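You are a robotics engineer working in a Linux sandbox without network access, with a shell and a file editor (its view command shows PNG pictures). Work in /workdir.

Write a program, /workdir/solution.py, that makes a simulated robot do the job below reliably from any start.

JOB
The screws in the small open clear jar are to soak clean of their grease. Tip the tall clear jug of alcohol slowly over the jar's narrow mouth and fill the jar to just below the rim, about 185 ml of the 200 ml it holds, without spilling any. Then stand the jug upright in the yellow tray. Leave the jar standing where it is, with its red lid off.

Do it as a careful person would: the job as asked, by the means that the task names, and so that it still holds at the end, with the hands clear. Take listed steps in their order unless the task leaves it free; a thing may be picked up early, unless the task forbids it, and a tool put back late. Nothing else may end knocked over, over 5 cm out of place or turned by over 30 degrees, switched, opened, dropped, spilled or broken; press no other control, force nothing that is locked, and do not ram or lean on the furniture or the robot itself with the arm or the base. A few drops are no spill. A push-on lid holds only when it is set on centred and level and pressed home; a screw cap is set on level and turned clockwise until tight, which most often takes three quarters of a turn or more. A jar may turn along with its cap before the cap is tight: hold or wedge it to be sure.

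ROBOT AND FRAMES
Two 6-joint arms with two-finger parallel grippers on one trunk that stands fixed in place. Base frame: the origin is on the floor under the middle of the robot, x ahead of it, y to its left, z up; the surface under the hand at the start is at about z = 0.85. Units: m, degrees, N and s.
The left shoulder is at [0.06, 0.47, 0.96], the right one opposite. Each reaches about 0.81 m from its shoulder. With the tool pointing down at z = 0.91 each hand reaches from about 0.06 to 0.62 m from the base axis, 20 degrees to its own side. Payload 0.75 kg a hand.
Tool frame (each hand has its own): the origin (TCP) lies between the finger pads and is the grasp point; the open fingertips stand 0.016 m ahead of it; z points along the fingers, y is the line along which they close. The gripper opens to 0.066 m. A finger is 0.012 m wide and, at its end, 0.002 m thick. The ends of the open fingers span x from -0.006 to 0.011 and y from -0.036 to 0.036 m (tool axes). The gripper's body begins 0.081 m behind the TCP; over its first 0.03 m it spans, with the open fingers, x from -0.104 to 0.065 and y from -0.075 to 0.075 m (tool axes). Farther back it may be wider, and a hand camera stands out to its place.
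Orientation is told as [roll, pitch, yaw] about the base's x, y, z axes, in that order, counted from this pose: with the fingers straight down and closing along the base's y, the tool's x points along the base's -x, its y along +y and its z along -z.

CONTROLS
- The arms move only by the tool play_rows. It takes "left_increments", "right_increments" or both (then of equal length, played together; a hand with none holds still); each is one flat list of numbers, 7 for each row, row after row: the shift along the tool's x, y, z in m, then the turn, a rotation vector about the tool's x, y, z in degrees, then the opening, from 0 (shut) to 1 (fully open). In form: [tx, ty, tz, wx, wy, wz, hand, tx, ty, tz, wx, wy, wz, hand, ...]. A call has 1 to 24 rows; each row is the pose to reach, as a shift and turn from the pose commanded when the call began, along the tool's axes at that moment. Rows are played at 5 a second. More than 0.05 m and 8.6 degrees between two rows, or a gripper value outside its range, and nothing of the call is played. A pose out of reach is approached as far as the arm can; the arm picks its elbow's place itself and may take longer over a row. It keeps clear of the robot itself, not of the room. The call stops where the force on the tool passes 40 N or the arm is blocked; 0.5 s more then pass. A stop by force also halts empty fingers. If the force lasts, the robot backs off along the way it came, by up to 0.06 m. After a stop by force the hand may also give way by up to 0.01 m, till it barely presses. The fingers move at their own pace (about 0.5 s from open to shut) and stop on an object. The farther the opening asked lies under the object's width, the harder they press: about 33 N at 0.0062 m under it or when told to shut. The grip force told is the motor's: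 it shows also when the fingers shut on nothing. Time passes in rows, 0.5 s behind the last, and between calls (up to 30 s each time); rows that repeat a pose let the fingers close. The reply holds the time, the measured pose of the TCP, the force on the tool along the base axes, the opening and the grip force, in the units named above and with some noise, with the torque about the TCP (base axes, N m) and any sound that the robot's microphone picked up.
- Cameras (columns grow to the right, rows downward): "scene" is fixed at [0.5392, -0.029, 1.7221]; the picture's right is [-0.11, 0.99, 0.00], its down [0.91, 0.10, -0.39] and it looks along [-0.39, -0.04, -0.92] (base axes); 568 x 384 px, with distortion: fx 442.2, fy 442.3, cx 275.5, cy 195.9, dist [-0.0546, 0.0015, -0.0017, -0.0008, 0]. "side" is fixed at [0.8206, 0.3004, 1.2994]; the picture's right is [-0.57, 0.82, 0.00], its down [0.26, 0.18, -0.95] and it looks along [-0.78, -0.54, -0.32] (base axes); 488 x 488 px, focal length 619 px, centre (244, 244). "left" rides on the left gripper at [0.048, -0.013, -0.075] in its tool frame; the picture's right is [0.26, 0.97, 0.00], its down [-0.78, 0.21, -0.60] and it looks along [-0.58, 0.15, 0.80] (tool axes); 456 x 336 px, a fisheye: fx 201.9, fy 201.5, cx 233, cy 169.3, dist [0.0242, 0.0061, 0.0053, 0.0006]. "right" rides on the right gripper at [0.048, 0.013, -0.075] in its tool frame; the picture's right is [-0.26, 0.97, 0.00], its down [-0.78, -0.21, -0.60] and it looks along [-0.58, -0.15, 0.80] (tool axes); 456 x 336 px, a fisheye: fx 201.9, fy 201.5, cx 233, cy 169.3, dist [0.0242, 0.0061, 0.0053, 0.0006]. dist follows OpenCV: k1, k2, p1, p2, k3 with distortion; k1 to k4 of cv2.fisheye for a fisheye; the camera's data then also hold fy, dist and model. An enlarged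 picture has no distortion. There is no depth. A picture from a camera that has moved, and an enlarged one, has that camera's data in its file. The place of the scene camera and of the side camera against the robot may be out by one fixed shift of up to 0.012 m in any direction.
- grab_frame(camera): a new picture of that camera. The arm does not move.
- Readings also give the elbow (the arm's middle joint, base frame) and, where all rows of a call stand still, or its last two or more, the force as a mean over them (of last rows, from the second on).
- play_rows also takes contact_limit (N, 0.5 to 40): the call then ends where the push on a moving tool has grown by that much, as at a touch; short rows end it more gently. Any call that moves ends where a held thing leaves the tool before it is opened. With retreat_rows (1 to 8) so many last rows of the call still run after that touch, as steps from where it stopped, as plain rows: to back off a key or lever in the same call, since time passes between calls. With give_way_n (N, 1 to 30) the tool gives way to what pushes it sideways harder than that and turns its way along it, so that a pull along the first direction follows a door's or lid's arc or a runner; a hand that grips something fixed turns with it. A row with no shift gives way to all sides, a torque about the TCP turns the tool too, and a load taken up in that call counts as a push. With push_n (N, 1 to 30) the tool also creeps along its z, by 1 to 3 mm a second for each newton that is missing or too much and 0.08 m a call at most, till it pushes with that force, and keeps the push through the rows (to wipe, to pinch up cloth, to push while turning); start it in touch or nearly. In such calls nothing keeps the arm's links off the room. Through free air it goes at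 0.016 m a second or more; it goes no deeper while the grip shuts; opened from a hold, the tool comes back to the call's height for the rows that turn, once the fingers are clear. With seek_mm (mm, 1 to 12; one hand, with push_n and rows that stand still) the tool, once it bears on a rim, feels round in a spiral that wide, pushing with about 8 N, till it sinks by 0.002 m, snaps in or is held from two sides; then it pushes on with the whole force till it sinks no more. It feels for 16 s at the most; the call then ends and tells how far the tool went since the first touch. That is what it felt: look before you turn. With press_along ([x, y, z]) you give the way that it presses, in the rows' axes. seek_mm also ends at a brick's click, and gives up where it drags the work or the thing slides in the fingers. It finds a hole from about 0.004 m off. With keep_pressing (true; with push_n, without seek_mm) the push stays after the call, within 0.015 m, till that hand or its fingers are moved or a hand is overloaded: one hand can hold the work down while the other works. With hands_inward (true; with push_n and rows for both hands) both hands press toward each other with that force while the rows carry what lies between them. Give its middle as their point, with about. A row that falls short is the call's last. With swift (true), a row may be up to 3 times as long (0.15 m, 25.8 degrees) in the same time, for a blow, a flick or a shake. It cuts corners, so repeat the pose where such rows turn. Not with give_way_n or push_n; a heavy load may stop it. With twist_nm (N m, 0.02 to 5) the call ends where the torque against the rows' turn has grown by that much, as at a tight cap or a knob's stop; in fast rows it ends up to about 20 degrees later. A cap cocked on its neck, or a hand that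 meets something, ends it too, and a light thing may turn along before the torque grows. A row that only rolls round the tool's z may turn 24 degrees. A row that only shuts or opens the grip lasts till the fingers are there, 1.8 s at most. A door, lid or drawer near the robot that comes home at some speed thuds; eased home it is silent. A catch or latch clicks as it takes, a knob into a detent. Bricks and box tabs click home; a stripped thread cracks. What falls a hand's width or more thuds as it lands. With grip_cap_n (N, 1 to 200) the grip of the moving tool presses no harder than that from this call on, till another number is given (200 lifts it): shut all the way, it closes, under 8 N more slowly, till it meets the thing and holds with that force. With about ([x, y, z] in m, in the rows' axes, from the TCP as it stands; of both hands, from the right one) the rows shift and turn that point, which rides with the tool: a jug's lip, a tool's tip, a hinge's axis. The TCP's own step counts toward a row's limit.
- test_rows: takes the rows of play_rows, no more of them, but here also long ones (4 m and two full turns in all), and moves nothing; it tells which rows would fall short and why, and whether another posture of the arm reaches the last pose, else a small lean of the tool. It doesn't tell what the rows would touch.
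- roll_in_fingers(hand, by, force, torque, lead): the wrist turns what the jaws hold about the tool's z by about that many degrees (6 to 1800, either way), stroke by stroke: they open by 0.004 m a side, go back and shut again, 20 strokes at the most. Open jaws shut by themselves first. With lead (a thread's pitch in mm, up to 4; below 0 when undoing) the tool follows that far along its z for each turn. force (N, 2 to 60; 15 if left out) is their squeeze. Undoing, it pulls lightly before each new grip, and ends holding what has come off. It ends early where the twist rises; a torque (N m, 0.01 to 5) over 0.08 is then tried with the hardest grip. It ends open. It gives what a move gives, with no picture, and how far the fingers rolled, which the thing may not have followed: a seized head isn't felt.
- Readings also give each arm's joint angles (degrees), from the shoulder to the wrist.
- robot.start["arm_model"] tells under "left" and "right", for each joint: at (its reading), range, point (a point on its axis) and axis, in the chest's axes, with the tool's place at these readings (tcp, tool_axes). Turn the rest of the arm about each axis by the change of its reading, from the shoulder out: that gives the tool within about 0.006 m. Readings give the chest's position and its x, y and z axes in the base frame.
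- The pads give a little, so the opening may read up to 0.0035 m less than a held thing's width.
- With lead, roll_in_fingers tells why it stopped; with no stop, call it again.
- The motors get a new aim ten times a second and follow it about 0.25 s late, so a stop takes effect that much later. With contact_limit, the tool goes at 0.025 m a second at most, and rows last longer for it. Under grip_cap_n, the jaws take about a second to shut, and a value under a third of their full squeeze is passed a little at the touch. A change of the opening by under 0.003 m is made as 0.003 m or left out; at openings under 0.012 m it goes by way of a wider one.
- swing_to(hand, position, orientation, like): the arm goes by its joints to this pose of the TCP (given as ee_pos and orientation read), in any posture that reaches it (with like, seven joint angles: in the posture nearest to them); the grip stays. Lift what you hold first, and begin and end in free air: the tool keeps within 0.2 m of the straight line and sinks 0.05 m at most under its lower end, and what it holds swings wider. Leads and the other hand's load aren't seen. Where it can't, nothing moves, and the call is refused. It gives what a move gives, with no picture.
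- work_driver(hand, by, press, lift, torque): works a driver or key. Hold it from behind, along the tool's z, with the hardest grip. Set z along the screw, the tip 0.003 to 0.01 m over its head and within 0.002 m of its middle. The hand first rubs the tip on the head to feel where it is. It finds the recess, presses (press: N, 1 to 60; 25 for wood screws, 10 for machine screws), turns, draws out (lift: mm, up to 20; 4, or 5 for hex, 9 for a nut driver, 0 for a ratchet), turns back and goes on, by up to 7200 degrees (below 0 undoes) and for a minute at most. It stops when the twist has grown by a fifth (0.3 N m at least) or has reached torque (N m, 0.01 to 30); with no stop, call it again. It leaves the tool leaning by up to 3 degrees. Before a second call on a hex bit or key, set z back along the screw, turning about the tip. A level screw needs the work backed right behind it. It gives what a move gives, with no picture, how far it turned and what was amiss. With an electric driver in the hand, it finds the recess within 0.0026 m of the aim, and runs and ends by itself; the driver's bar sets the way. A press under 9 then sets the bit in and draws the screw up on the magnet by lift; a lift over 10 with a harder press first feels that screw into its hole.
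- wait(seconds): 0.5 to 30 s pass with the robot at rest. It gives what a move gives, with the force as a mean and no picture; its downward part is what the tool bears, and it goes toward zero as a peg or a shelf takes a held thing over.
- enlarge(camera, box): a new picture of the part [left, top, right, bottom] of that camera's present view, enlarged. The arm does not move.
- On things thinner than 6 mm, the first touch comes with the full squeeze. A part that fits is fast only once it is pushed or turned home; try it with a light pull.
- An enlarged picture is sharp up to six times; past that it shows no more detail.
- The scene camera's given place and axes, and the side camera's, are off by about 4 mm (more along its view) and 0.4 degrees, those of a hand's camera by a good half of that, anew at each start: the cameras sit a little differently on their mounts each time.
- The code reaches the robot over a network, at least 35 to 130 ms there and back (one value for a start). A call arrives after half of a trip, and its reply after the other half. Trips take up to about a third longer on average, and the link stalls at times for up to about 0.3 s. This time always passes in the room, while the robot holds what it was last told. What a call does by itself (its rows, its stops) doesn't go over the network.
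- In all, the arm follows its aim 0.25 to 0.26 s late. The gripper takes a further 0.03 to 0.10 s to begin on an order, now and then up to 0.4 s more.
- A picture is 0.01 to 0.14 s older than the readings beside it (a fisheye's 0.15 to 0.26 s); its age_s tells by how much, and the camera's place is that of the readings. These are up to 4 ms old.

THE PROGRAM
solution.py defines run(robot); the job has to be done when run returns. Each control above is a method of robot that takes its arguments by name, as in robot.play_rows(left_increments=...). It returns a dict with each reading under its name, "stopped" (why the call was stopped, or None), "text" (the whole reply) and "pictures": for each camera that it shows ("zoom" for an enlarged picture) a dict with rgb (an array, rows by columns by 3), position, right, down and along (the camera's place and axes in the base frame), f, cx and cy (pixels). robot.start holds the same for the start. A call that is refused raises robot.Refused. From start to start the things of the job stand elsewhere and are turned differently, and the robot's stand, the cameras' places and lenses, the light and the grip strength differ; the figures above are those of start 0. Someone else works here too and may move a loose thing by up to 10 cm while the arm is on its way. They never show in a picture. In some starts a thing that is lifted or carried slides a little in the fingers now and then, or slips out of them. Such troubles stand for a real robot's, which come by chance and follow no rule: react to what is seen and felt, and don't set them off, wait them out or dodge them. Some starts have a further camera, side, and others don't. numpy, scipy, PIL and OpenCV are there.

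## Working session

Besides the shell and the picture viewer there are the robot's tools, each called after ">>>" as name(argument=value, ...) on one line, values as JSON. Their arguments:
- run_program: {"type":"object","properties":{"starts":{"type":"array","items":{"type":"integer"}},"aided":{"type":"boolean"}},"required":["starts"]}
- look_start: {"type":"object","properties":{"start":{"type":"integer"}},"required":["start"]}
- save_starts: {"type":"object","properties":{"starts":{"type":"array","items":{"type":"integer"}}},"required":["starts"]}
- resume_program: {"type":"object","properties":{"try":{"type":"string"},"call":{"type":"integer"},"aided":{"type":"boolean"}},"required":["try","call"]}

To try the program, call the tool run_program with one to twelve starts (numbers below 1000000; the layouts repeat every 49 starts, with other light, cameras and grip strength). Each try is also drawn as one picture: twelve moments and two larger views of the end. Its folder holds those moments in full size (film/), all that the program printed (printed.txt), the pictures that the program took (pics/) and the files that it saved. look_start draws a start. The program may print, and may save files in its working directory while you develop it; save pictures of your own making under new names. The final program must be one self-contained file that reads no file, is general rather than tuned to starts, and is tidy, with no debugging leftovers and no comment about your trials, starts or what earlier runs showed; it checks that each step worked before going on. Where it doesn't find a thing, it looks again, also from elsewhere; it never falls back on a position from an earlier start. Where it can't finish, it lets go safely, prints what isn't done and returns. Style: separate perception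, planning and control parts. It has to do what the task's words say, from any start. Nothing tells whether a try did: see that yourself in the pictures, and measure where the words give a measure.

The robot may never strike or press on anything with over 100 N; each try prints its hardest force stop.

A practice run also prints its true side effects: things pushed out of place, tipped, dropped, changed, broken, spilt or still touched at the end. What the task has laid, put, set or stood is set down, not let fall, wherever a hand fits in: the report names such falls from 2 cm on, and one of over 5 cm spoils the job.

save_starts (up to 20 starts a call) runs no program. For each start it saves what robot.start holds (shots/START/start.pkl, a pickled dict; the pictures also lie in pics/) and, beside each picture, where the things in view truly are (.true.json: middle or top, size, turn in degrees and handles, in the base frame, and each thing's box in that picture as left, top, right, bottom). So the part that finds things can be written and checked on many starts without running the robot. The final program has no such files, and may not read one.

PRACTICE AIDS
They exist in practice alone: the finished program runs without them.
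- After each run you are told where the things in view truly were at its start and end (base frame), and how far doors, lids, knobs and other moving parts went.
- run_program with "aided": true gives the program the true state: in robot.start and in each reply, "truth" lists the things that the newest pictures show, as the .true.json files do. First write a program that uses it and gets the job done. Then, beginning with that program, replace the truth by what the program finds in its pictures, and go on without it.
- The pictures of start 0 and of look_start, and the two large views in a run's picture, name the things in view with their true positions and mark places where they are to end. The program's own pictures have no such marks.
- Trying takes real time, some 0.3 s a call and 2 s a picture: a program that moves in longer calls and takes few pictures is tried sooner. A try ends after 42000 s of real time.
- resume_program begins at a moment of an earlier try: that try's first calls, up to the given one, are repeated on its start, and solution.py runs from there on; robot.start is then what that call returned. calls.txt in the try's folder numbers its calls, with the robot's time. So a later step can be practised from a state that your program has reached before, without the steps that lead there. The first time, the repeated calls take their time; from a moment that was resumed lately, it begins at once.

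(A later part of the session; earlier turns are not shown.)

```bash
cd /workdir; ls; ls runs; wc -l src/*.py exp/dev2.py; cat tools/build.sh
```

```text
exp
my
old
pics
runs
shots
solution.py
src
start0
tools
003_start6
004_start0
005_start0
006_start0
006_start49
007_start15
007_start19
007_start27
007_start31
007_start6
007_start9
008_start0
008_start2
008_start3
008_start4
  133 src/a_geometry.py
  253 src/b_fit.py
  116 src/c_bench.py
   43 src/d_liquid.py
   95 src/e_kinematics.py
  326 src/f_plan.py
  116 src/g_arm.py
   65 src/h_survey.py
  164 src/i_carry.py
  149 src/j_pour.py
   53 src/k_job.py
   74 exp/dev2.py
 1587 total
#!/bin/bash
# usage: build.sh [extra files]
cd /workdir; python - "$@" <<'P'
import sys,glob
parts=[open(f).read().strip('\n') for f in sorted(glob.glob('src/*.py'))+sys.argv[1:]]
open('solution.py','w').write('\n\n\n'.join(parts)+'\n')
compile(open('solution.py').read(),'solution.py','exec')
P
```

```bash
cd /workdir; cat src/a_geometry.py src/b_fit.py src/c_bench.py src/d_liquid.py
```

```text
"""Fill the screw jar with alcohol from the jug, then stand the jug in the yellow tray.

The jug is too wide for the gripper, so one hand pinches its wall at the rim and pours over the opposite side,
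while the other hand's camera watches the lip and the level in the jar. Lengths are in metres, angles in degrees
unless noted, and poses are 4 x 4 matrices in the base frame.
"""
import cv2
import numpy as np
from scipy.spatial.transform import Rotation

# ================================================================ the things

TABLE_Z = 0.85
JUG_HEIGHT, JUG_RIM_R, JUG_FOOT_R, JUG_WALL = 0.120, 0.042, 0.037, 0.002
JUG_TAPER = (JUG_RIM_R - JUG_FOOT_R) / JUG_HEIGHT
JAR_HEIGHT, JAR_BODY_R, JAR_NECK_R = 0.0825, 0.033, 0.025
RING_HEIGHT, RING_R = 0.067, 0.0265
RING_TO_MOUTH = JAR_HEIGHT - RING_HEIGHT
TRAY_HALF, TRAY_HEIGHT, TRAY_FLOOR = np.array([0.10, 0.07]), 0.030, 0.003

# ================================================================ geometry

UP = np.array([0.0, 0.0, 1.0])


def norm(v):
    return np.linalg.norm(v, axis=-1)


def dot(a, b):
    return (a * b).sum(-1)


def unit(v):
    v = np.asarray(v, float)
    return v / (norm(v)[..., None] + 1e-12)


def heading(degrees):
    a = np.radians(degrees)
    return np.stack([np.cos(a), np.sin(a), np.zeros_like(a)], -1)


def azimuth(v):
    return np.degrees(np.arctan2(v[..., 1], v[..., 0]))


def wrapped(degrees):
    return (degrees + 180) % 360 - 180


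def angle_between(a, b):
    return np.degrees(np.arccos(np.clip(dot(unit(a), unit(b)), -1, 1)))


def turn(axis, degrees):
    vectors = unit(axis) * np.radians(degrees)[..., None]
    return Rotation.from_rotvec(vectors.reshape(-1, 3)).as_matrix().reshape(vectors.shape + (3,))


def turn_onto(a, b):
    """The least rotation that takes direction a to direction b."""
    return turn(np.cross(a, b), angle_between(a, b))


def pose(R, p):
    p = np.asarray(p, float)
    T = np.zeros(np.broadcast_shapes(R.shape[:-2], p.shape[:-1]) + (4, 4))
    T[..., :3, :3], T[..., :3, 3], T[..., 3, 3] = R, p, 1
    return T


def standing(centre, axis=UP):
    return pose(turn_onto(UP, axis), centre)


def origin(T):
    return T[..., :3, 3]


def axis_of(T):
    return T[..., :3, 2]


def shifted(T, d):
    return pose(T[..., :3, :3], origin(T) + d)


def inverse(T):
    return np.linalg.inv(T)


def apply(T, points):
    """One point or a list of points, carried by one pose or by many."""
    points = np.asarray(points, float)
    moved = np.atleast_2d(points) @ np.swapaxes(T[..., :3, :3], -1, -2) + origin(T)[..., None, :]
    return moved[..., 0, :] if points.ndim == 1 else moved


def blend(A, B, s):
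    """Poses at the fractions s of the straight way from A to B."""
    s = np.asarray(s)[:, None]
    w = Rotation.from_matrix(A[:3, :3].T @ B[:3, :3]).as_rotvec()
    return pose(A[:3, :3] @ Rotation.from_rotvec(w * s).as_matrix(), (1 - s) * origin(A) + s * origin(B))


def separation(A, B):
    """Distance and angle between poses."""
    cosine = ((A[..., :3, :3] * B[..., :3, :3]).sum((-1, -2)) - 1) / 2
    return norm(origin(A) - origin(B)), np.degrees(np.arccos(np.clip(cosine, -1, 1)))


def spokes(axis, count, first=(1.0, 0.1, 0.0)):
    """Unit vectors evenly spaced round an axis."""
    a = unit(first - dot(first, axis) * axis)
    t = np.linspace(0, 2 * np.pi, count, endpoint=False)[:, None]
    return np.cos(t) * a + np.sin(t) * np.cross(axis, a)


def mesh(*ranges):
    """All combinations of values from several ranges, one a row."""
    return np.stack(np.meshgrid(*ranges, indexing="ij"), -1).reshape(-1, len(ranges))


def cylinder_points(levels, count=12):
    """Points on circles round the z axis, given as (height, radius)."""
    return np.concatenate([z * UP + r * spokes(UP, count) for z, r in levels])


JUG_POINTS = cylinder_points([(0, JUG_RIM_R), (-JUG_HEIGHT, JUG_FOOT_R)], 16)
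JAR_POINTS = cylinder_points([(RING_TO_MOUTH, JAR_NECK_R), (0, 0.028), (-0.017, JAR_BODY_R), (-0.04, JAR_BODY_R),
                              (-RING_HEIGHT, JAR_BODY_R)])


# ================================================================ perception: pictures and outline fits

class View:
    """One picture with its camera model."""

    def __init__(self, picture):
        self.rgb = np.asarray(picture["rgb"], np.float32)
        self.height, self.width = self.rgb.shape[:2]
        self.position = np.asarray(picture["position"], float)
        self.axes = unit(np.array([picture["right"], picture["down"], picture["along"]], float))
        self.f = np.array([picture["f"], picture.get("fy") or picture["f"]], float)
        self.centre = np.array([picture["cx"], picture["cy"]], float)
        self.dist = picture.get("dist")
        self.fisheye = picture.get("model") == "fisheye"

    def project(self, points):
        c = (np.asarray(points, float) - self.position) @ self.axes.T
        xy, z = c[..., :2], c[..., 2:]
        if self.fisheye:
            r = norm(xy)[..., None] + 1e-12
            a = np.arctan2(r, z)
            k, a2 = self.dist, a * a
            xy = xy / r * a * (1 + a2 * (k[0] + a2 * (k[1] + a2 * (k[2] + a2 * k[3]))))
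        else:
            xy = xy / np.maximum(z, 1e-4)
            if self.dist is not None:
                k1, k2, p1, p2, k3 = self.dist
                x, y = np.moveaxis(np.clip(xy, -1.5, 1.5), -1, 0)
                r2 = x * x + y * y
                g = 1 + r2 * (k1 + r2 * (k2 + r2 * k3))
                xy = np.stack([x * g + 2 * p1 * x * y + p2 * (r2 + 2 * x * x),
                               y * g + p1 * (r2 + 2 * y * y) + 2 * p2 * x * y], -1)
        return xy * self.f + self.centre

    def pose(self):
        return pose(Rotation.from_matrix(self.axes.T).as_matrix(), self.position)

    def doubt(self):
        """How far off a thing's distance and lean (radians) may seem: more so from a hand than from a fixed place."""
        return (0.02, 0.08) if self.fisheye else (0.0, 0.005)

    def at_height(self, point, z):
        """Where the line of sight through a point meets a height."""
        return self.position + (point - self.position) * (z - self.position[2]) / (point[2] - self.position[2])

    def pixels_per_metre(self, point):
        return float(self.f[0] / norm(point - self.position))

    def inside(self, uv, margin=1.0):
        return ((uv > margin) & (uv < np.array([self.width, self.height]) - margin)).all(-1)

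    def box_around(self, point, reach):
        """The square of pixels that covers this much to each side of a point, kept inside the picture."""
        half = int(np.clip(reach * self.pixels_per_metre(point), 16, self.height // 2 - 1))
        u, v = np.clip(self.project(point), half, np.array([self.width, self.height]) - half).astype(int)
        return [int(u - half), int(v - half), int(u + half), int(v + half)]

    def channels(self, blur):
        return np.moveaxis(cv2.GaussianBlur(self.rgb, (0, 0), blur), -1, 0)

    def redness(self):
        r, g, b = self.channels(0.6)
        return np.clip((r - g - np.maximum(g - b, 0)) / (r + g + b + 30), 0, 1)

    def tints(self):
        """How yellow and how blue each pixel is, whatever its brightness."""
        r, g, b = self.channels(0.8) + 8
        return np.dstack([(2 * g - r - b) / (r + g + b), np.log(b / r)])

    def lit(self):
        """1 where the picture shows something other than the black robot or the lens's dark border."""
        brightest = cv2.GaussianBlur(self.rgb.max(-1), (0, 0), 1.0)
        return (brightest > 0.3 * np.percentile(brightest[::4, ::4], 85)).astype(np.float32)


def sample(image, uv):
    """Image values at continuous pixel positions of any shape; zero outside."""
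    flat = np.clip(uv.reshape(-1, 2) - 0.5, -9, 9999).astype(np.float32)
    count, width = len(flat), 1024
    flat = np.concatenate([flat, np.zeros((-count % width, 2), np.float32)]).reshape(-1, width, 2)
    values = cv2.remap(image, flat, None, cv2.INTER_LINEAR)
    return values.reshape((-1,) + image.shape[2:])[:count].reshape(uv.shape[:-1] + image.shape[2:])


def trace(view, points, tangents):
    """Pixel positions and unit normals of a space curve."""
    uv = view.project(points)
    t = unit(view.project(points + 1e-4 * tangents) - uv)
    return uv, np.stack([t[..., 1], -t[..., 0]], -1)


def fit_outline(view, guess, curves, evidence, widths, doubt):
    """Pulls a thing's outline onto the picture; returns its pose and the evidence at each point of the outline.

    curves(pose) gives points and tangents, evidence(uv, normals) a number from 0 to 1 for each place. widths are
    the capture ranges in pixels, coarse to fine; doubt is that about the guess's place, lean and spin (radians).
    """
    def beside(uv, normals, offsets):
        return evidence(uv[:, None] + normals[:, None] * offsets[:, None], normals[:, None])

    x, T = np.zeros(6), guess
    prior = 1 / np.repeat(doubt, [3, 2, 1]) ** 2
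    for width in np.repeat(widths, 4):
        points, tangents = curves(T)
        uv, normals = trace(view, points, tangents)
        offsets = np.linspace(-2.5, 2.5, 21) * width
        pull = beside(uv, normals, offsets) ** 2 * np.exp(-0.5 * (offsets / width) ** 2)
        miss = (pull * offsets).sum(1) / (pull.sum(1) + 1e-9)
        weight = pull.max(1) / (0.5 * width + 0.5) ** 2
        slope = dot(view.project(points[:, None] + 1e-4 * np.eye(3)) - uv[:, None], normals[:, None]) / 1e-4
        J = np.hstack([slope, np.cross(points - origin(T), slope)])
        x += np.linalg.solve(J.T * weight @ J + np.diag(prior), 1.3 * J.T @ (weight * miss) - prior * x)
        T = pose(cv2.Rodrigues(x[3:])[0] @ guess[:3, :3], origin(guess) + x[:3])
    return T, beside(*trace(view, *curves(T)), np.array([-0.7, 0, 0.7]) * widths[-1]).max(1)


def placed_scores(view, placed, tangents, evidence):
    """The mean evidence for each of many placings of one curve."""
    return np.concatenate([evidence(*trace(view, part, tangents)).mean(1)
                           for part in np.array_split(placed, 1 + len(placed) // 2000)])


def distinct_best(scores, places, count, apart):
    """Indices of the highest scores whose places lie apart."""
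    scores, found = scores.ravel().copy(), []
    for _ in range(count):
        found.append(int(scores.argmax()))
        scores[norm(places - places[found[-1]]) <= apart] = -np.inf
    return found


def sight_grid(view, point, across, along, step):
    """Shifts of a point, finely spaced across the line of sight and coarsely along it."""
    sight = unit(point - view.position)
    s = np.arange(-int(across / step), int(across / step) + 1) * step
    grid = mesh(s, s, np.arange(-int(along / step / 4), int(along / step / 4) + 1) * step * 4)
    return grid[norm(grid[:, :2]) <= across] @ np.array([*spokes(sight, 4, view.axes[0])[:2], sight])


# ================================================================ perception: the jar, by the red ring on its neck

def ring_curve(ring):
    s = spokes(axis_of(ring), 72)
    return origin(ring) + RING_R * s, np.cross(axis_of(ring), s)


def ring_evidence(view, scale, blur=0.0):
    """By how much a thin line is redder than both its sides."""
    red = cv2.GaussianBlur(view.redness(), (0, 0), max(blur, 0.1))
    half = max(0.0035 * scale, 2.0) + blur

    def evidence(uv, normals):
        sides = np.maximum(sample(red, uv + half * normals), sample(red, uv - half * normals))
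        return np.tanh(np.maximum(sample(red, uv) - sides, 0) / 0.08)
    return evidence


def fit_ring(view, guess, across=0.0, along=0.0, lean=0.003):
    """The ring's pose near a guess, and the share of the ring that is seen."""
    if across:
        step = max(0.002, across / 22)
        scale = view.pixels_per_metre(origin(guess))
        points, tangents = ring_curve(guess)
        shifts = sight_grid(view, origin(guess), across, along, step)
        scores = placed_scores(view, points[::2] + shifts[:, None], tangents[::2],
                               ring_evidence(view, scale, 0.4 * step * scale))
        guess = shifted(guess, shifts[scores.argmax()])
    scale = view.pixels_per_metre(origin(guess))
    widths = np.maximum(np.array([0.003, 0.002, 0.0015]) * scale, 1.0)
    ring, seen = fit_outline(view, guess, ring_curve, ring_evidence(view, scale), widths,
                             (max(along, 0.01), lean, lean))
    return ring, float((seen > 0.4).mean())


# ================================================================ perception: the jug, by its outline

def jug_curves(eye, jug):
    """The jug's rim (both edges from above, else its silhouette), its two sides and the near edge of its foot.

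    Each curve runs so that its normal in the picture points away from the jug's wall.
    """
    centre, axis = origin(jug), axis_of(jug)
    above = (eye - centre) @ axis
    out = unit(eye - centre - above * axis)
    side = np.cross(axis, out)
    graze = np.arccos(np.clip((JUG_RIM_R + above * JUG_TAPER) / ((eye - centre) @ out + 1e-9), -1, 0.98))
    if above > 0.45 * norm(eye - centre):
        s = spokes(axis, 48, out)
        points = [centre + JUG_RIM_R * s, centre + (JUG_RIM_R - JUG_WALL) * s]
        tangents = [np.cross(s, axis), np.cross(axis, s)]
    else:
        a = np.linspace(-1.1, 1.1, 32)[:, None]
        s = np.sin(a) * side - np.copysign(np.cos(a), above) * out
        points, tangents = [centre + JUG_RIM_R * s], [np.cross(s, axis) * np.copysign(1, above)]
    depth = np.linspace(0.04, 0.96, 18)[:, None] * JUG_HEIGHT
    for sign in (1, -1):
        n = np.cos(graze) * out + sign * np.sin(graze) * side
        points.append(centre - depth * axis + (JUG_RIM_R - depth * JUG_TAPER) * n)
        tangents.append(np.tile(-sign * (axis + JUG_TAPER * n), (len(depth), 1)))
    a = np.linspace(-0.85, 0.85, 16)[:, None] * graze
    n = np.cos(a) * out + np.sin(a) * side
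    points.append(centre - (JUG_HEIGHT - 0.001) * axis + JUG_FOOT_R * n)
    tangents.append(np.cross(n, axis))
    return np.concatenate(points), np.concatenate(tangents)


def jug_evidence(view, blur=0.7):
    """Colour steps across a curve, where the side towards the jug's wall is not the black robot."""
    image = np.log(cv2.GaussianBlur(view.rgb, (0, 0), blur) + 20)
    tint = image - 0.6 * image.mean(-1, keepdims=True)
    lit = view.lit()

    def step(uv, way):
        return norm(sample(tint, uv + blur * way) - sample(tint, uv - blur * way))

    def evidence(uv, normals):
        edge = np.maximum(step(uv, normals) - step(uv, normals[..., ::-1] * [1, -1]), 0)
        return edge / (edge + 0.04) * sample(lit, uv - 1.5 * normals) * view.inside(uv, 2)
    return evidence


def refine_jug(view, guesses, doubt=(0.006, 0.08, 0.08)):
    """The best of the fits from several guesses, and the share of the outline that it finds."""
    evidence = jug_evidence(view)
    widths = np.maximum(np.array([0.002, 0.001, 0.0005]) * view.pixels_per_metre(origin(guesses[0])), 0.8)
    fits = [fit_outline(view, guess, lambda T: jug_curves(view.position, T), evidence, widths, doubt)
            for guess in guesses]
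    jug, seen = max(fits, key=lambda fit: fit[1].mean())
    return jug, float(seen.mean())


def fit_jug(view, guess, across=0.01, along=0.01, lean=0.1):
    """The jug's pose (origin in the middle of its rim) within some distance of a guess, and the fit's quality."""
    step = max(0.0015, across / 16)
    coarse = jug_evidence(view, max(0.7, 0.5 * step * view.pixels_per_metre(origin(guess))))
    points, tangents = jug_curves(view.position, guess)
    shifts = sight_grid(view, origin(guess), across, along, step)
    scores = placed_scores(view, points[::2] + shifts[:, None], tangents[::2], coarse)
    return refine_jug(view, shifted(guess, shifts[distinct_best(scores, shifts, 4, 0.005)]),
                      (max(along, 0.01), lean, lean))


def search_held_jug(view, jug, pinch):
    """The held jug after it may have turned about the pinch or slid along its own axis."""
    angles = np.linspace(-9, 9, 7)
    moves = mesh(angles, angles, angles[::2], np.arange(0, 37, 4.0))
    turns = Rotation.from_rotvec(moves[:, :3] @ jug[:3, :3].T, degrees=True).as_matrix()
    changes = pose(turns, pinch - turns @ pinch - turns @ axis_of(jug) * moves[:, 3:] / 1000)
    points, tangents = jug_curves(view.position, jug)
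    scores = placed_scores(view, apply(changes, points[::2]), tangents[::2], jug_evidence(view, 2.0))
    return refine_jug(view, [jug, *(changes[distinct_best(scores, moves, 5, 6.1)] @ jug)])


# ================================================================ perception: the bench as a whole

CELL = 0.0025
BENCH_X, BENCH_Y = np.arange(0.12, 0.72, CELL), np.arange(-0.62, 0.62, CELL)
BENCH_SHAPE = (len(BENCH_X), len(BENCH_Y))
BENCH_CELLS = mesh(BENCH_X, BENCH_Y, [0.0])


def from_above(view, image, z):
    """An image laid out on the level plane at height z over the bench."""
    return sample(image, view.project(BENCH_CELLS + z * UP).reshape(BENCH_SHAPE + (2,)))


def disc(radius, hole=-1.0):
    s = np.arange(-round(radius / CELL), round(radius / CELL) + 1) * CELL
    r = np.hypot(*np.meshgrid(s, s))
    return ((r <= radius) & (r >= hole)).astype(np.float32)


def mean_under(image, kernel):
    return cv2.filter2D(image, -1, kernel / np.abs(kernel).sum(), borderType=cv2.BORDER_CONSTANT)


def best_cells(scores, z, count):
    return BENCH_CELLS[distinct_best(scores, BENCH_CELLS, count, 0.05)] + z * UP


def tints_against_wood(view):
    """The picture's tints, less those of the bench top, which is what most of the bench shows."""
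    tints = view.tints()
    top = (from_above(view, view.lit(), TABLE_Z) > 0.99) & (BENCH_X[:, None] > 0.27)
    return tints - np.median(from_above(view, tints, TABLE_Z)[top], 0) if top.any() else tints


def jar_candidates(view):
    """Places where the picture shows something like a thin red ring at the jar's height."""
    z = TABLE_Z + RING_HEIGHT
    thin = cv2.morphologyEx(from_above(view, view.redness(), z), cv2.MORPH_TOPHAT, np.uint8(disc(0.006)))
    return best_cells(mean_under(np.tanh(thin / 0.06), disc(RING_R + 0.002, RING_R - 0.002)), z, 3)


def jug_candidates(view):
    """Places of the jug's rim where the picture shows a light grey patch as wide as its liquid."""
    yellow, blue = np.moveaxis(tints_against_wood(view), -1, 0)
    brightness = view.rgb.mean(-1)
    light = np.clip(4 * brightness / np.percentile(brightness, 75) - 1.8, 0, 1)
    grey = np.exp(-((blue - 0.8) / 0.45) ** 2 - (yellow / 0.12) ** 2) * light
    return best_cells(mean_under(from_above(view, np.float32(grey), TABLE_Z + 0.045), disc(0.034)),
                      TABLE_Z + JUG_HEIGHT, 5)


def tray_curves(eye, tray):
    """The tray's four sides: at the rim, or at the foot where a side faces the eye. Normals point outwards."""
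    points, tangents = [], []
    for out in heading(np.arange(0.0, 360, 90)):
        along = np.cross(out, UP)
        reach, length = np.abs(out[:2]) @ TRAY_HALF, np.abs(along[:2]) @ TRAY_HALF - 0.015
        facing = apply(inverse(tray), eye) @ out > reach + 0.02
        middle = (reach - 0.003) * out - TRAY_HEIGHT * UP if facing else reach * out
        points.append(middle + np.linspace(-length, length, 20)[:, None] * along)
        tangents.append(np.tile(along, (20, 1)))
    return apply(tray, np.concatenate(points)), np.concatenate(tangents) @ tray[:3, :3].T


def yellowness(view):
    """1 where the picture is as yellow as the tray, -1 where it is not, 0 where the robot is in the way."""
    return np.float32(np.tanh((tints_against_wood(view)[..., 0] - 0.07) / 0.04)) * view.lit()


def find_tray(view):
    """The tray's pose (origin in the middle of its rim), and the share of its outline that is seen."""
    yellow, z = yellowness(view), TABLE_Z + TRAY_HEIGHT
    layout = np.ascontiguousarray(from_above(view, yellow, z - 0.005)[::2, ::2])
    cells = BENCH_CELLS.reshape(BENCH_SHAPE + (3,))[::2, ::2] + z * UP
    s = np.arange(-28, 29) * 2 * CELL
    best = []
    for yaw in np.arange(0.0, 180, 6):
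        beyond = (np.abs(mesh(s, s, [0.0]) @ turn(UP, yaw))[:, :2] - TRAY_HALF).max(1).reshape(len(s), len(s))
        scores = mean_under(layout, np.float32(2.0 * (beyond < 0) - 1.0 * (beyond < 0.015)))
        best.append((scores.max(), yaw, cells.reshape(-1, 3)[scores.argmax()]))
    _, yaw, centre = max(best, key=lambda found: found[0])
    scale, lit = view.pixels_per_metre(centre), view.lit()

    def evidence(uv, normals):
        inner, outer = uv - 1.5 * normals, uv + 1.5 * normals
        step = np.maximum(sample(yellow, inner), 0) - np.maximum(sample(yellow, outer), 0)
        return np.clip(step, 0, 1) * (0.3 + 0.7 * sample(lit, outer)) * view.inside(uv, 3)

    tray, seen = fit_outline(view, pose(turn(UP, yaw), centre),
                             lambda T: tray_curves(view.position, T), evidence,
                             np.maximum(np.array([0.006, 0.003, 0.002]) * scale, 1.0), (0.004, 0.01, 0.05))
    return tray, float((seen > 0.25).mean())


def newly_yellow(before, now):
    """The area of the bench that has turned yellow between two pictures of a fixed camera."""
    old, new = (np.uint8(from_above(view, yellowness(view), TABLE_Z + 0.02) > 0.5) for view in (before, now))
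    return float((new > cv2.dilate(old, np.uint8(disc(0.008)))).sum() * CELL ** 2)


class Clutter:
    """How far each place on the bench lies from anything but bare bench top, the jug and the jar aside."""

    def __init__(self, view, jug, jar):
        yellow, blue = np.moveaxis(tints_against_wood(view), -1, 0)
        bare = np.float32((np.abs(yellow) < 0.075) & (np.abs(blue) < 0.5)) * view.lit()
        for outline in (apply(standing(jug), 1.1 * JUG_POINTS), apply(standing(jar), 1.1 * JAR_POINTS)):
            cv2.fillConvexPoly(bare, cv2.convexHull(np.int32(view.project(outline))), 1.0)
        bare = cv2.medianBlur(np.uint8(from_above(view, bare, TABLE_Z + 0.01) > 0.5), 7)
        self.distance = cv2.distanceTransform(np.pad(bare, 1), cv2.DIST_L2, 5)[1:-1, 1:-1] * CELL

    def room(self, points):
        cells = (points[..., :2] - [BENCH_X[0], BENCH_Y[0]]) / CELL + 0.5
        return sample(self.distance, cells[..., ::-1])


# ================================================================ perception: the liquid

JUG_DEPTH = 0.116
JUG_ML_PER_M3 = 1.06e6


def jug_bore(depth):
    """The jug's inner radius at a depth below its rim."""
    return JUG_RIM_R - JUG_WALL - JUG_TAPER * depth


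def jug_volume(depth):
    """Millilitres in the upright jug when the surface lies at this depth below the rim."""
    a, b = jug_bore(depth), jug_bore(JUG_DEPTH)
    return JUG_ML_PER_M3 * np.pi * (JUG_DEPTH - depth) * (a * a + a * b + b * b) / 3


def jug_holds(tilt):
    """Millilitres that the jug holds below its lip at a tilt."""
    depth = (np.arange(100) + 0.5) / 100 * JUG_DEPTH
    r = jug_bore(depth)
    a = np.clip((jug_bore(0) - depth / np.tan(np.radians(np.asarray(tilt))[..., None])) / r, -1, 1)
    return JUG_ML_PER_M3 * JUG_DEPTH * (r * r * (np.arccos(a) - a * np.sqrt(1 - a * a))).mean(-1)


def tilt_holding(volume):
    """The tilt at which this much liquid just reaches the lip."""
    tilts = np.arange(87.0, 20.0, -1.0)
    return float(np.interp(volume, jug_holds(tilts), tilts))


def jug_surface(view, jug):
    """The depth of the liquid's surface below the standing jug's rim, and how clearly its edge shows."""
    depths = np.arange(0.025, 0.108, 0.0005)
    image = np.log(view.channels(0.8)[0] + 20)
    s = spokes(axis_of(jug), 90)
    points = origin(jug) - depths[:, None, None] * axis_of(jug) + jug_bore(depths)[:, None, None] * s
    uv, normals = trace(view, points, np.cross(s, axis_of(jug)))
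    darker_inside = sample(image, uv + 1.2 * normals) - sample(image, uv - 1.2 * normals)
    scores = (np.tanh(darker_inside / 0.06) * sample(view.lit(), uv)).mean(1)
    return float(depths[scores.argmax()]), float(scores.max())
```

```bash
cd /workdir; cat src/e_kinematics.py src/f_plan.py
```

```text
# ================================================================ planning: the arms

PARK_JOINTS = np.radians([0, -20, 90, 0, 110, 0])
PLAN_EASE = 10.0
MACHINES_X = 0.71

# Balls (x, y, z, radius) in the tool frame that together enclose a hand, and the radius of a forearm.
HAND_BALLS = np.array([[0, 0.025, -0.005, 0.022], [0, -0.025, -0.005, 0.022], [0, 0.04, -0.05, 0.035],
                       [0, -0.04, -0.05, 0.035], [0, 0.045, -0.105, 0.04], [0, -0.045, -0.105, 0.04],
                       [0.055, 0, -0.085, 0.025], [-0.06, 0, -0.11, 0.035], [-0.11, 0, -0.125, 0.05],
                       [0, 0, -0.16, 0.05]])
FOREARM_R = 0.05
ARM_RADII = np.append(HAND_BALLS[:, 3], [FOREARM_R] * 4)


class Linkage:
    """Closed-form kinematics of one arm, for one pose or many.

    The joints, in radians, are waist, shoulder, elbow, forearm roll, wrist bend and wrist twist.
    """

    def __init__(self, start, name):
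        model = start["arm_model"][name]
        points = np.array(model["point"])
        self.name, self.side = name, 1 if name == "left" else -1
        self.shoulder = np.array(start["chest position"]) + points[1]
        self.upper, self.fore = norm(points[3] - points[1]), norm(points[5] - points[3])
        self.hand = norm(np.array(model["tcp"]) - points[5])
        self.camera = np.array([0.048, -0.013 * self.side, -0.075])

    def wrist(self, T):
        return origin(T) - self.hand * axis_of(T)

    def waist(self, T):
        return azimuth(self.wrist(T) - self.shoulder)

    @staticmethod
    def limbs(waist, shoulder, elbow):
        """The directions of the upper arm, the forearm and the elbow's axis."""
        out = heading(np.degrees(waist))
        upper, fore = (np.sin(a)[..., None] * out + np.cos(a)[..., None] * UP for a in (shoulder, shoulder + elbow))
        return upper, fore, np.cross(UP, out)

    def joints(self, T):
        d = self.wrist(T) - self.shoulder
        waist = np.arctan2(d[..., 1], d[..., 0])
        elbow = np.arccos(np.clip((dot(d, d) - self.upper ** 2 - self.fore ** 2) / (2 * self.upper * self.fore), -1, 1))
        shoulder = np.arccos(unit(d)[..., 2]) - np.arctan2(self.fore * np.sin(elbow),
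                                                           self.upper + self.fore * np.cos(elbow))
        _, fore, across = self.limbs(waist, shoulder, elbow)
        y, z = T[..., :3, 1], axis_of(T)
        hinge = unit(np.cross(fore, z))
        return np.stack([waist, shoulder, elbow, np.arctan2(dot(np.cross(across, hinge), fore), dot(across, hinge)),
                         np.arccos(np.clip(dot(fore, z), -1, 1)),
                         np.arctan2(dot(np.cross(hinge, y), z), dot(hinge, y))], -1)

    def tool(self, q):
        upper, fore, across = self.limbs(q[..., 0], q[..., 1], q[..., 2])
        roll, bend, twist = q[..., 3:4], q[..., 4:5], q[..., 5:6]
        hinge = np.cos(roll) * across + np.sin(roll) * np.cross(fore, across)
        z = np.cos(bend) * fore + np.sin(bend) * np.cross(hinge, fore)
        y = np.cos(twist) * hinge + np.sin(twist) * np.cross(z, hinge)
        return pose(np.stack([np.cross(y, z), y, z], -1),
                    self.shoulder + self.upper * upper + self.fore * fore + self.hand * z)

    def balls(self, T):
        """The centres of the balls that enclose hand and forearm; their radii are ARM_RADII."""
        q = self.joints(T)
        fore = self.limbs(q[..., 0], q[..., 1], q[..., 2])[1]
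        back = np.linspace(0, 0.8, 4)[:, None] * self.fore
        return np.concatenate([apply(T, HAND_BALLS[:, :3]), self.wrist(T)[..., None, :] - back * fore[..., None, :]], -2)

    def ease(self, T):
        """How far a pose stays inside the arm's reach and short of the machines, in degrees or units of 2 mm."""
        waist, shoulder, elbow, roll, bend, twist = np.moveaxis(np.degrees(self.joints(T)), -1, 0)
        slack = self.upper + self.fore - 0.005 - norm(self.wrist(T) - self.shoulder)
        front = (apply(T, HAND_BALLS[:, :3])[..., 0] + HAND_BALLS[:, 3]).max(-1)
        return np.min([500 * slack, 500 * (MACHINES_X + 0.02 - front), 150 - elbow, 2 * (69 - shoulder), shoulder + 50,
                       124 - bend, bend - 8, 160 - abs(roll), 165 - abs(twist), 130 - abs(waist)], 0)

    def by_joints(self, A, B, count=40):
        """The way from one pose to another with all joints moving evenly."""
        return self.tool(np.linspace(self.joints(A), self.joints(B), count))

    def drawn_back(self, T, degrees):
        """A pose raised by swinging the wrist up about the shoulder, which needs no more reach."""
        d = self.wrist(T) - self.shoulder
        return shifted(T, turn(np.cross(d, UP), degrees) @ d - d)


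def ball_gap(a, radii_a, b, radii_b):
    """The least gap between two sets of balls."""
    return (norm(a[..., :, None, :] - b[..., None, :, :]) - radii_a[:, None] - radii_b).min((-1, -2))


# ================================================================ planning: holding and carrying the jug

YAWS = np.arange(-180.0, 180.0, 10.0)
LIFT, FINGERS_CLEAR = 0.05, 0.026
SAFE_FOOT_Z = TABLE_Z + JAR_HEIGHT + 0.022
JUG_BALLS, JUG_BALL_RADII = np.outer([-0.02, -0.06, -0.10], UP), np.full(3, 0.045)


def jug_pose(lip, yaw, tilt, up=UP):
    """The jug with its lip at a point, tipped by tilt towards the direction yaw. Its x axis points at the lip."""
    R = turn_onto(UP, up) @ turn(UP, yaw) @ turn([0, 1, 0], tilt)
    return pose(R, lip - JUG_RIM_R * R[..., :, 0])


def lip_of(jug, up):
    """The lowest point of the tipped jug's rim."""
    return origin(jug) + JUG_RIM_R * unit(dot(axis_of(jug), up) * axis_of(jug) - up)


def facing(ring, jug):
    """The ring's pose, turned about its axis till x points the way the jug is tipped."""
    up = axis_of(ring)
    aside = unit(np.cross(up, axis_of(jug)))
    return pose(np.column_stack([np.cross(aside, up), aside, up]), origin(ring))


def lip_state(ring, jug):
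    """How far the lip lies ahead of, beside and above the ring's centre, and the jug's tilt."""
    up = axis_of(ring)
    return np.append(apply(inverse(facing(ring, jug)), lip_of(jug, up)), angle_between(up, axis_of(jug)))


def ring_for(state, jug, up):
    """The ring's pose that puts the jug into a lip state, with its axis as near to up as that allows."""
    up = turn(np.cross(axis_of(jug), up), state[3]) @ axis_of(jug)
    ring = facing(standing(np.zeros(3), up), jug)
    return shifted(ring, lip_of(jug, up) - apply(ring, state[:3]))


def jar_gap(jug, jar):
    """The gap between the jug and the jar whose ring is centred at jar."""
    p = apply(inverse(jug), JAR_POINTS + jar)
    beside = norm(p[..., :2]) - JUG_RIM_R - JUG_TAPER * p[..., 2]
    beyond = np.maximum(p[..., 2], -JUG_HEIGHT - p[..., 2])
    outside = np.hypot(np.maximum(beside, 0), np.maximum(beyond, 0))
    return (outside + np.minimum(np.maximum(beside, beyond), 0)).min(-1)


class Grip:
    """How an arm holds the jug: held is the jug's pose in the tool frame, up is the vertical as that arm reads it."""

    def __init__(self, links, held, up=UP):
        self.links, self.held, self.up = links, held, up

    @classmethod
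    def pinch(cls, links, lean, surface=0.054, up=UP):
        """A pinch on the wall as deep as it stays dry, with the jug on the side that the hand's camera sees best.

        Leaning the fingers along the wall gains reach, but holds less steadily.
        """
        depth = float(np.clip(surface - 0.020, 0.018, 0.034 - 0.0003 * lean))
        x, y = links.side * np.array([0, 1.0, 0]), links.side * np.array([1.0, 0, 0])
        R = turn([0, 1, 0], -np.degrees(JUG_TAPER)) @ np.column_stack([x, y, -UP]) @ turn([0, 1, 0], -lean)
        radius = JUG_RIM_R - JUG_WALL / 2 - JUG_TAPER * depth
        pads = 0.004 + 0.4 * depth * np.tan(np.radians(lean))
        return cls(links, inverse(pose(R, [-radius, 0, -depth] - pads * x)), up)

    def depth(self):
        """How far below the rim the fingers hold."""
        return float(-origin(inverse(self.held))[2])

    def tool(self, jug):
        return jug @ inverse(self.held)

    def balls(self, jug):
        """Centres and radii of balls that enclose the arm and the jug."""
        return (np.concatenate([self.links.balls(self.tool(jug)), apply(jug, JUG_BALLS)], -2),
                np.append(ARM_RADII, JUG_BALL_RADII))

    def stand(self, places):
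        """For each place of its rim's centre, the standing jug's pose that this grip reaches best, and the ease."""
        places = np.atleast_2d(places)
        jugs = pose(turn_onto(UP, self.up) @ turn(UP, YAWS), places[:, None])
        tools = self.tool(jugs)
        ease = np.minimum(self.links.ease(tools), self.links.ease(shifted(tools, (self.depth() + FINGERS_CLEAR) * UP)))
        best = (np.minimum(ease, 25) - np.abs(self.links.joints(tools)[..., 5])).argmax(1)
        return jugs[np.arange(len(places)), best], ease[np.arange(len(places)), best]

    def stance(self, jug):
        """The wrist's place with the jug's yaw, tilt and roll."""
        angles = Rotation.from_matrix(turn_onto(self.up, UP) @ jug[:3, :3]).as_euler("ZYX", degrees=True)
        return np.append(self.links.wrist(self.tool(jug)), angles)

    def jug_at(self, stances):
        R = Rotation.from_euler("ZYX", stances[..., 3:].reshape(-1, 3), degrees=True).as_matrix()
        R = turn_onto(UP, self.up) @ R.reshape(stances.shape[:-1] + (3, 3)) @ self.held[:3, :3].T
        return pose(R, stances[..., :3] + self.links.hand * R[..., :, 2]) @ self.held


def reaching_pinch(links, lean, surface, jug):
    """The pinch on a standing jug with the least lean, from a given one on, that is within reach; or None."""
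    for more in (0, 4, 8, 12):
        grip = Grip.pinch(links, lean + more, surface)
        if links.ease(shifted(grip.tool(jug), np.outer([0, grip.depth() + FINGERS_CLEAR], UP))).min() > 2:
            return grip
    return None


def plan_carry(grip, start, goal, jar, other_arm, keep_high=True):
    """Tool poses that take the held jug between two poses clear of the bench, the jar and the other arm, or None.

    The way is the best of many cubic curves. With keep_high it stays, where it can, above the height of the jar,
    which may have been moved.
    """
    a, b = grip.stance(start), grip.stance(goal)
    twists = np.degrees([grip.links.joints(grip.tool(jug))[5] for jug in (start, goal)])
    expected = wrapped(grip.links.waist(grip.tool(goal)) - grip.links.waist(grip.tool(start))) - twists[1] + twists[0]
    b[3] = a[3] + expected + wrapped(b[3] - a[3] - expected)

    random, count = np.random.default_rng(0), 300
    inner = a + np.sort(random.uniform(0, 1, (count, 2, 6)), 1) * (b - a)
    inner[..., :3] = np.linspace(a, b, 4)[1:3, :3] + random.uniform([-1, -1, -0.2], 1, (count, 2, 3)) * \
        np.linspace(0, 0.16, count)[:, None, None]
    inner[0] = np.linspace(a, b, 4)[1:3]
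    controls = np.concatenate([np.tile(a, (count, 1, 1)), inner, np.tile(b, (count, 1, 1))], 1)

    def along(controls, samples):
        s = np.linspace(0, 1, samples)[:, None]
        return grip.jug_at(np.hstack([(1 - s) ** 3, 3 * s * (1 - s) ** 2, 3 * s * s * (1 - s), s ** 3]) @ controls)

    def short_of(values, wanted, slack):
        """By how much each way falls below what is wanted, or below what its ends allow."""
        return np.maximum(min(wanted, values[0, 0] - slack, values[0, -1] - slack) - values.min(1), 0)

    jugs = along(controls, 25)
    foot = apply(jugs, JUG_POINTS)[..., 2].min(-1)
    faults = (short_of(grip.links.ease(grip.tool(jugs)), 4, 0.5) / 500 + short_of(foot, TABLE_Z + 0.045, 0.002) +
              short_of(jar_gap(jugs, jar), 0.03, 0.002) +
              short_of(ball_gap(*grip.balls(jugs), other_arm, ARM_RADII), 0.03, 0.005))
    steps = np.diff(origin(jugs), axis=1)
    cost = norm(steps).sum(1) + 2 * norm(np.diff(steps, axis=1)).sum(1) + 100 * faults
    if keep_high:
        cost += 40 * (norm(steps[..., :2]) * np.maximum(SAFE_FOOT_Z - foot[:, 1:], 0)).sum(1)
    best = cost.argmin()
    return grip.tool(along(controls[best], 80)) if faults[best] < 0.002 else None


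# ================================================================ planning: the pour

STAGE_TILT, LAST_TILT = 28.0, 82.0
WALL_CLEARANCE = 0.003
AIM_AFTER_BRIM, AIM_AHEAD = [3.0, 9.0, 17.0], [0.006, 0.0, -0.006]


def pouring_pose(ring, yaw, tilt, brim, raised=0.0):
    """The jug at a tilt over the jar, its wall just clear of the jar's rim.

    brim is the tilt at which the liquid first reaches the lip. The first thin flow clings to the wall and runs
    back along it, a full flow leaps forward, so the lip starts beyond the mouth's middle and then draws back.
    """
    up, tilt = axis_of(ring), np.asarray(tilt, float)
    ahead = np.interp(tilt - brim, AIM_AFTER_BRIM, AIM_AHEAD)
    slope = np.radians(90 - tilt) - JUG_TAPER
    height = RING_TO_MOUTH + (JAR_NECK_R + ahead) * np.tan(slope) + WALL_CLEARANCE / np.cos(slope) + raised
    lip = origin(ring) + ahead[..., None] * (heading(yaw) @ turn_onto(UP, up).T) + height[..., None] * up
    return jug_pose(lip, yaw, tilt, up)


def approach_pose(ring, yaw, brim):
    """The jug over the jar, not yet pouring, with room for what is not yet known precisely."""
    return pouring_pose(ring, yaw, brim - 9, brim, 0.022)


def stage_pose(grip, jar, yaw):
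    """Where the slightly tipped jug waits: above the jar's height and as near to the jar as the arm reaches."""
    lip = jar - 0.03 * heading(yaw)
    lip[2] = SAFE_FOOT_Z + JUG_HEIGHT * np.cos(np.radians(STAGE_TILT))
    inwards = heading(azimuth(grip.links.shoulder - jar))
    jugs = jug_pose(lip + np.arange(0, 0.2, 0.01)[:, None] * inwards, yaw, STAGE_TILT, grip.up)
    return jugs[(grip.links.ease(grip.tool(jugs)) >= PLAN_EASE).argmax()]


def watching_poses(links, jar, yaw):
    """Tool poses, each with a cost, from which the other hand sees the jar's neck and the jug from the side.

    The hand is upside down, so that its camera lies low, and looks through the gap between its open fingers.
    """
    bearing, distance, pitch = mesh([-130, -115, -100, -85, -70, -55, 55, 70, 85, 100, 115, 130],
                                    [0.23, 0.27, 0.31, 0.35, 0.39], [10, 18, 26]).T
    back = np.cos(np.radians(16)) * heading(yaw + bearing) + np.sin(np.radians(16)) * UP
    eyes = jar + 0.015 * UP + distance[:, None] * back
    sight = unit(jar + 0.015 * UP - 0.03 * heading(yaw) - eyes) @ turn(UP, -8 * links.side).T
    y = unit(np.cross(UP, sight))
    z = (turn(y, pitch) @ sight[:, :, None])[..., 0]
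    R = np.stack([np.cross(y, z), y, z], -1)
    cost = 0.4 * ((np.abs(bearing) - 90) / 30) ** 2 + 4 * (distance - 0.23) + 0.015 * (pitch - 10)
    return pose(R, eyes - R @ links.camera), cost


def plan_watch(links, grip, jugs, jar, yaw):
    """The best pose for the watching hand while the jug goes through these poses, with its cost; or None."""
    poses, cost = watching_poses(links, jar, yaw)
    balls, radii = grip.balls(jugs)
    eyes = apply(poses, links.camera)
    sight = np.linspace(jar + 0.01 * UP, eyes, 12, axis=1)
    hand = len(HAND_BALLS)
    usable = ((links.ease(poses) >= PLAN_EASE) &
              (ball_gap(links.balls(poses)[:, None], ARM_RADII, balls, radii).min(1) > 0.035) &
              (ball_gap(sight[:, None], np.zeros(12), balls[:, :hand], radii[:hand]).min(1) > 0.005))
    for i in sorted(np.flatnonzero(usable), key=lambda i: cost[i]):
        way = links.balls(links.by_joints(links.tool(PARK_JOINTS), poses[i], 14))
        if ball_gap(way, ARM_RADII, balls[0], radii).min() > 0.03 and (way[..., 2] - ARM_RADII).min() > TABLE_Z + 0.09:
            return poses[i], cost[i]
    return None


class PourPlan:
    def __init__(self, cost, yaw, stage, watch):
        self.cost, self.yaw, self.stage, self.watch = cost, yaw, stage, watch


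def plan_pour(grip, watcher, jar, brim, room, least_ease=PLAN_EASE):
    """The best direction in which to pour with this grip, or None. room(points) tells how free the bench is."""
    ring = standing(jar, grip.up)
    tilts = np.linspace(brim - 3, LAST_TILT, 8)
    options = []
    for yaw in YAWS:
        jugs = np.concatenate([[approach_pose(ring, yaw, brim)], pouring_pose(ring, yaw, tilts, brim)])
        tools = grip.tool(jugs)
        ease = grip.links.ease(tools).min()
        if ease >= least_ease:
            wrist_rate = np.degrees(np.abs(np.diff(grip.links.joints(tools[1:]), axis=0)).max()) / (tilts[1] - tilts[0])
            crowded = max(0.035 - room(apply(jugs[1], [JUG_FOOT_R, 0, -JUG_HEIGHT])), 0) / 0.035
            options.append((0.04 * max(22 - ease, 0) + 0.5 * max(wrist_rate - 1.3, 0) + 1.2 * crowded, yaw, jugs))
    best = None
    for cost, yaw, jugs in sorted(options, key=lambda option: option[0]):
        if best is None or cost < best.cost:
            stage = stage_pose(grip, jar, yaw)
            watch = plan_watch(watcher, grip, np.concatenate([[stage], jugs[::2]]), jar, yaw)
            if watch and (best is None or cost + watch[1] < best.cost):
                best = PourPlan(cost + watch[1], yaw, stage, watch[0])
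    return best


# ================================================================ planning: which hand does what

LEAN_COSTS = {0: 0.0, 10: 0.25, 20: 0.8, 30: 1.8, 38: 3.5}
RELAY_COST = 1.3


class Bench:
    """Where things stand: the centres of the jug's rim and the jar's ring, the tray's pose and the clutter."""

    def __init__(self, jug, jar, tray, clutter, overview):
        self.jug, self.jar, self.tray, self.clutter, self.overview = jug, jar, tray, clutter, overview

    def in_tray(self, place, margin):
        """Whether the jug, standing at a place, keeps this far from the tray's sides."""
        return bool((np.abs(apply(inverse(self.tray), place)[:2]) < TRAY_HALF - JUG_FOOT_R - margin).all())

    def free_spots(self):
        """Places (of the jug's rim) on bare bench top where the jug may be stood for a while, each with a cost."""
        spots = mesh(np.arange(0.32, 0.58, 0.015), np.arange(-0.45, 0.46, 0.015), [TABLE_Z + JUG_HEIGHT])
        room = np.minimum(self.clutter.room(spots), norm((spots - self.jar)[:, :2]) - JAR_BODY_R - 0.015)
        free = room > JUG_FOOT_R + 0.016
        return spots[free], 30 * np.maximum(0.072 - room[free], 0)


def tray_spots(tray):
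    """Places (of the jug's rim) for the jug standing in the tray, each with a cost."""
    shifts = mesh(np.linspace(-0.04, 0.04, 9), [-0.01, 0, 0.01], [JUG_HEIGHT + TRAY_FLOOR - TRAY_HEIGHT])
    return apply(tray, shifts), 4 * np.abs(shifts[:, 0]) + 30 * np.abs(shifts[:, 1])


def best_stand(grip, spots, costs, least_ease=PLAN_EASE):
    """The jug's pose at the cheapest spot that the grip reaches, or None."""
    if not len(spots):
        return None
    jugs, ease = grip.stand(spots)
    costs = np.where(ease >= least_ease, costs + 0.02 * np.maximum(20 - ease, 0), np.inf)
    return jugs[costs.argmin()] if np.isfinite(costs.min()) else None


class Leg:
    """One trip of the jug in one hand: whether it pours on the way, and whether it ends in the tray.

    If it does not, spot_costs tells how good each of the bench's free spots is for the legs that follow.
    """

    def __init__(self, cost, name, lean, pours, to_tray, spot_costs):
        self.cost, self.name, self.lean = cost, name, lean
        self.pours, self.to_tray, self.spot_costs = pours, to_tray, spot_costs


def plan_leg(linkages, bench, brim, filled):
    """The first leg of the cheapest way to finish the job, handing the jug over on the bench if need be; or None."""
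    spots, spot_costs = bench.free_spots()
    places = np.vstack([bench.jug, spots])
    spot_costs = np.append(np.inf, spot_costs + RELAY_COST)
    in_tray, tray_costs = tray_spots(bench.tray)
    choices, reach, placing, pouring = [], [], [], []
    for links, other in (linkages, linkages[::-1]):
        for lean, lean_cost in LEAN_COSTS.items():
            grip = Grip.pinch(links, lean)
            choices.append((links.name, lean))
            reach.append(np.where(grip.stand(places)[1] >= PLAN_EASE, 0.0, np.inf))
            placing.append(np.where(grip.stand(in_tray)[1] >= PLAN_EASE, tray_costs, np.inf).min())
            plan = None if filled else plan_pour(grip, other, bench.jar, brim, bench.clutter.room)
            pouring.append(plan.cost + 0.6 * lean_cost if plan else np.inf)
    reach, placing, pouring = np.array(reach), np.array(placing), np.array(pouring)
    taking = reach + 0.4 * np.array([LEAN_COSTS[lean] for _, lean in choices])[:, None]

    to_finish = spot_costs + (taking + placing[:, None]).min(0)
    ending = np.minimum(placing, (reach + to_finish).min(1))
    to_pour = spot_costs + (taking + (pouring + ending)[:, None]).min(0)
    legs = []
    for i, choice in enumerate(choices):
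        to_tray = placing[i] <= ending[i]
        legs.append(Leg(taking[i, 0] + ending[i] + (0 if filled else pouring[i]), *choice, not filled, to_tray,
                        to_finish[1:]))
        if not filled:
            legs.append(Leg(taking[i, 0] + (reach[i] + to_pour).min(), *choice, False, False, to_pour[1:]))
    best = min(legs, key=lambda leg: leg.cost)
    return best if np.isfinite(best.cost) else None
```

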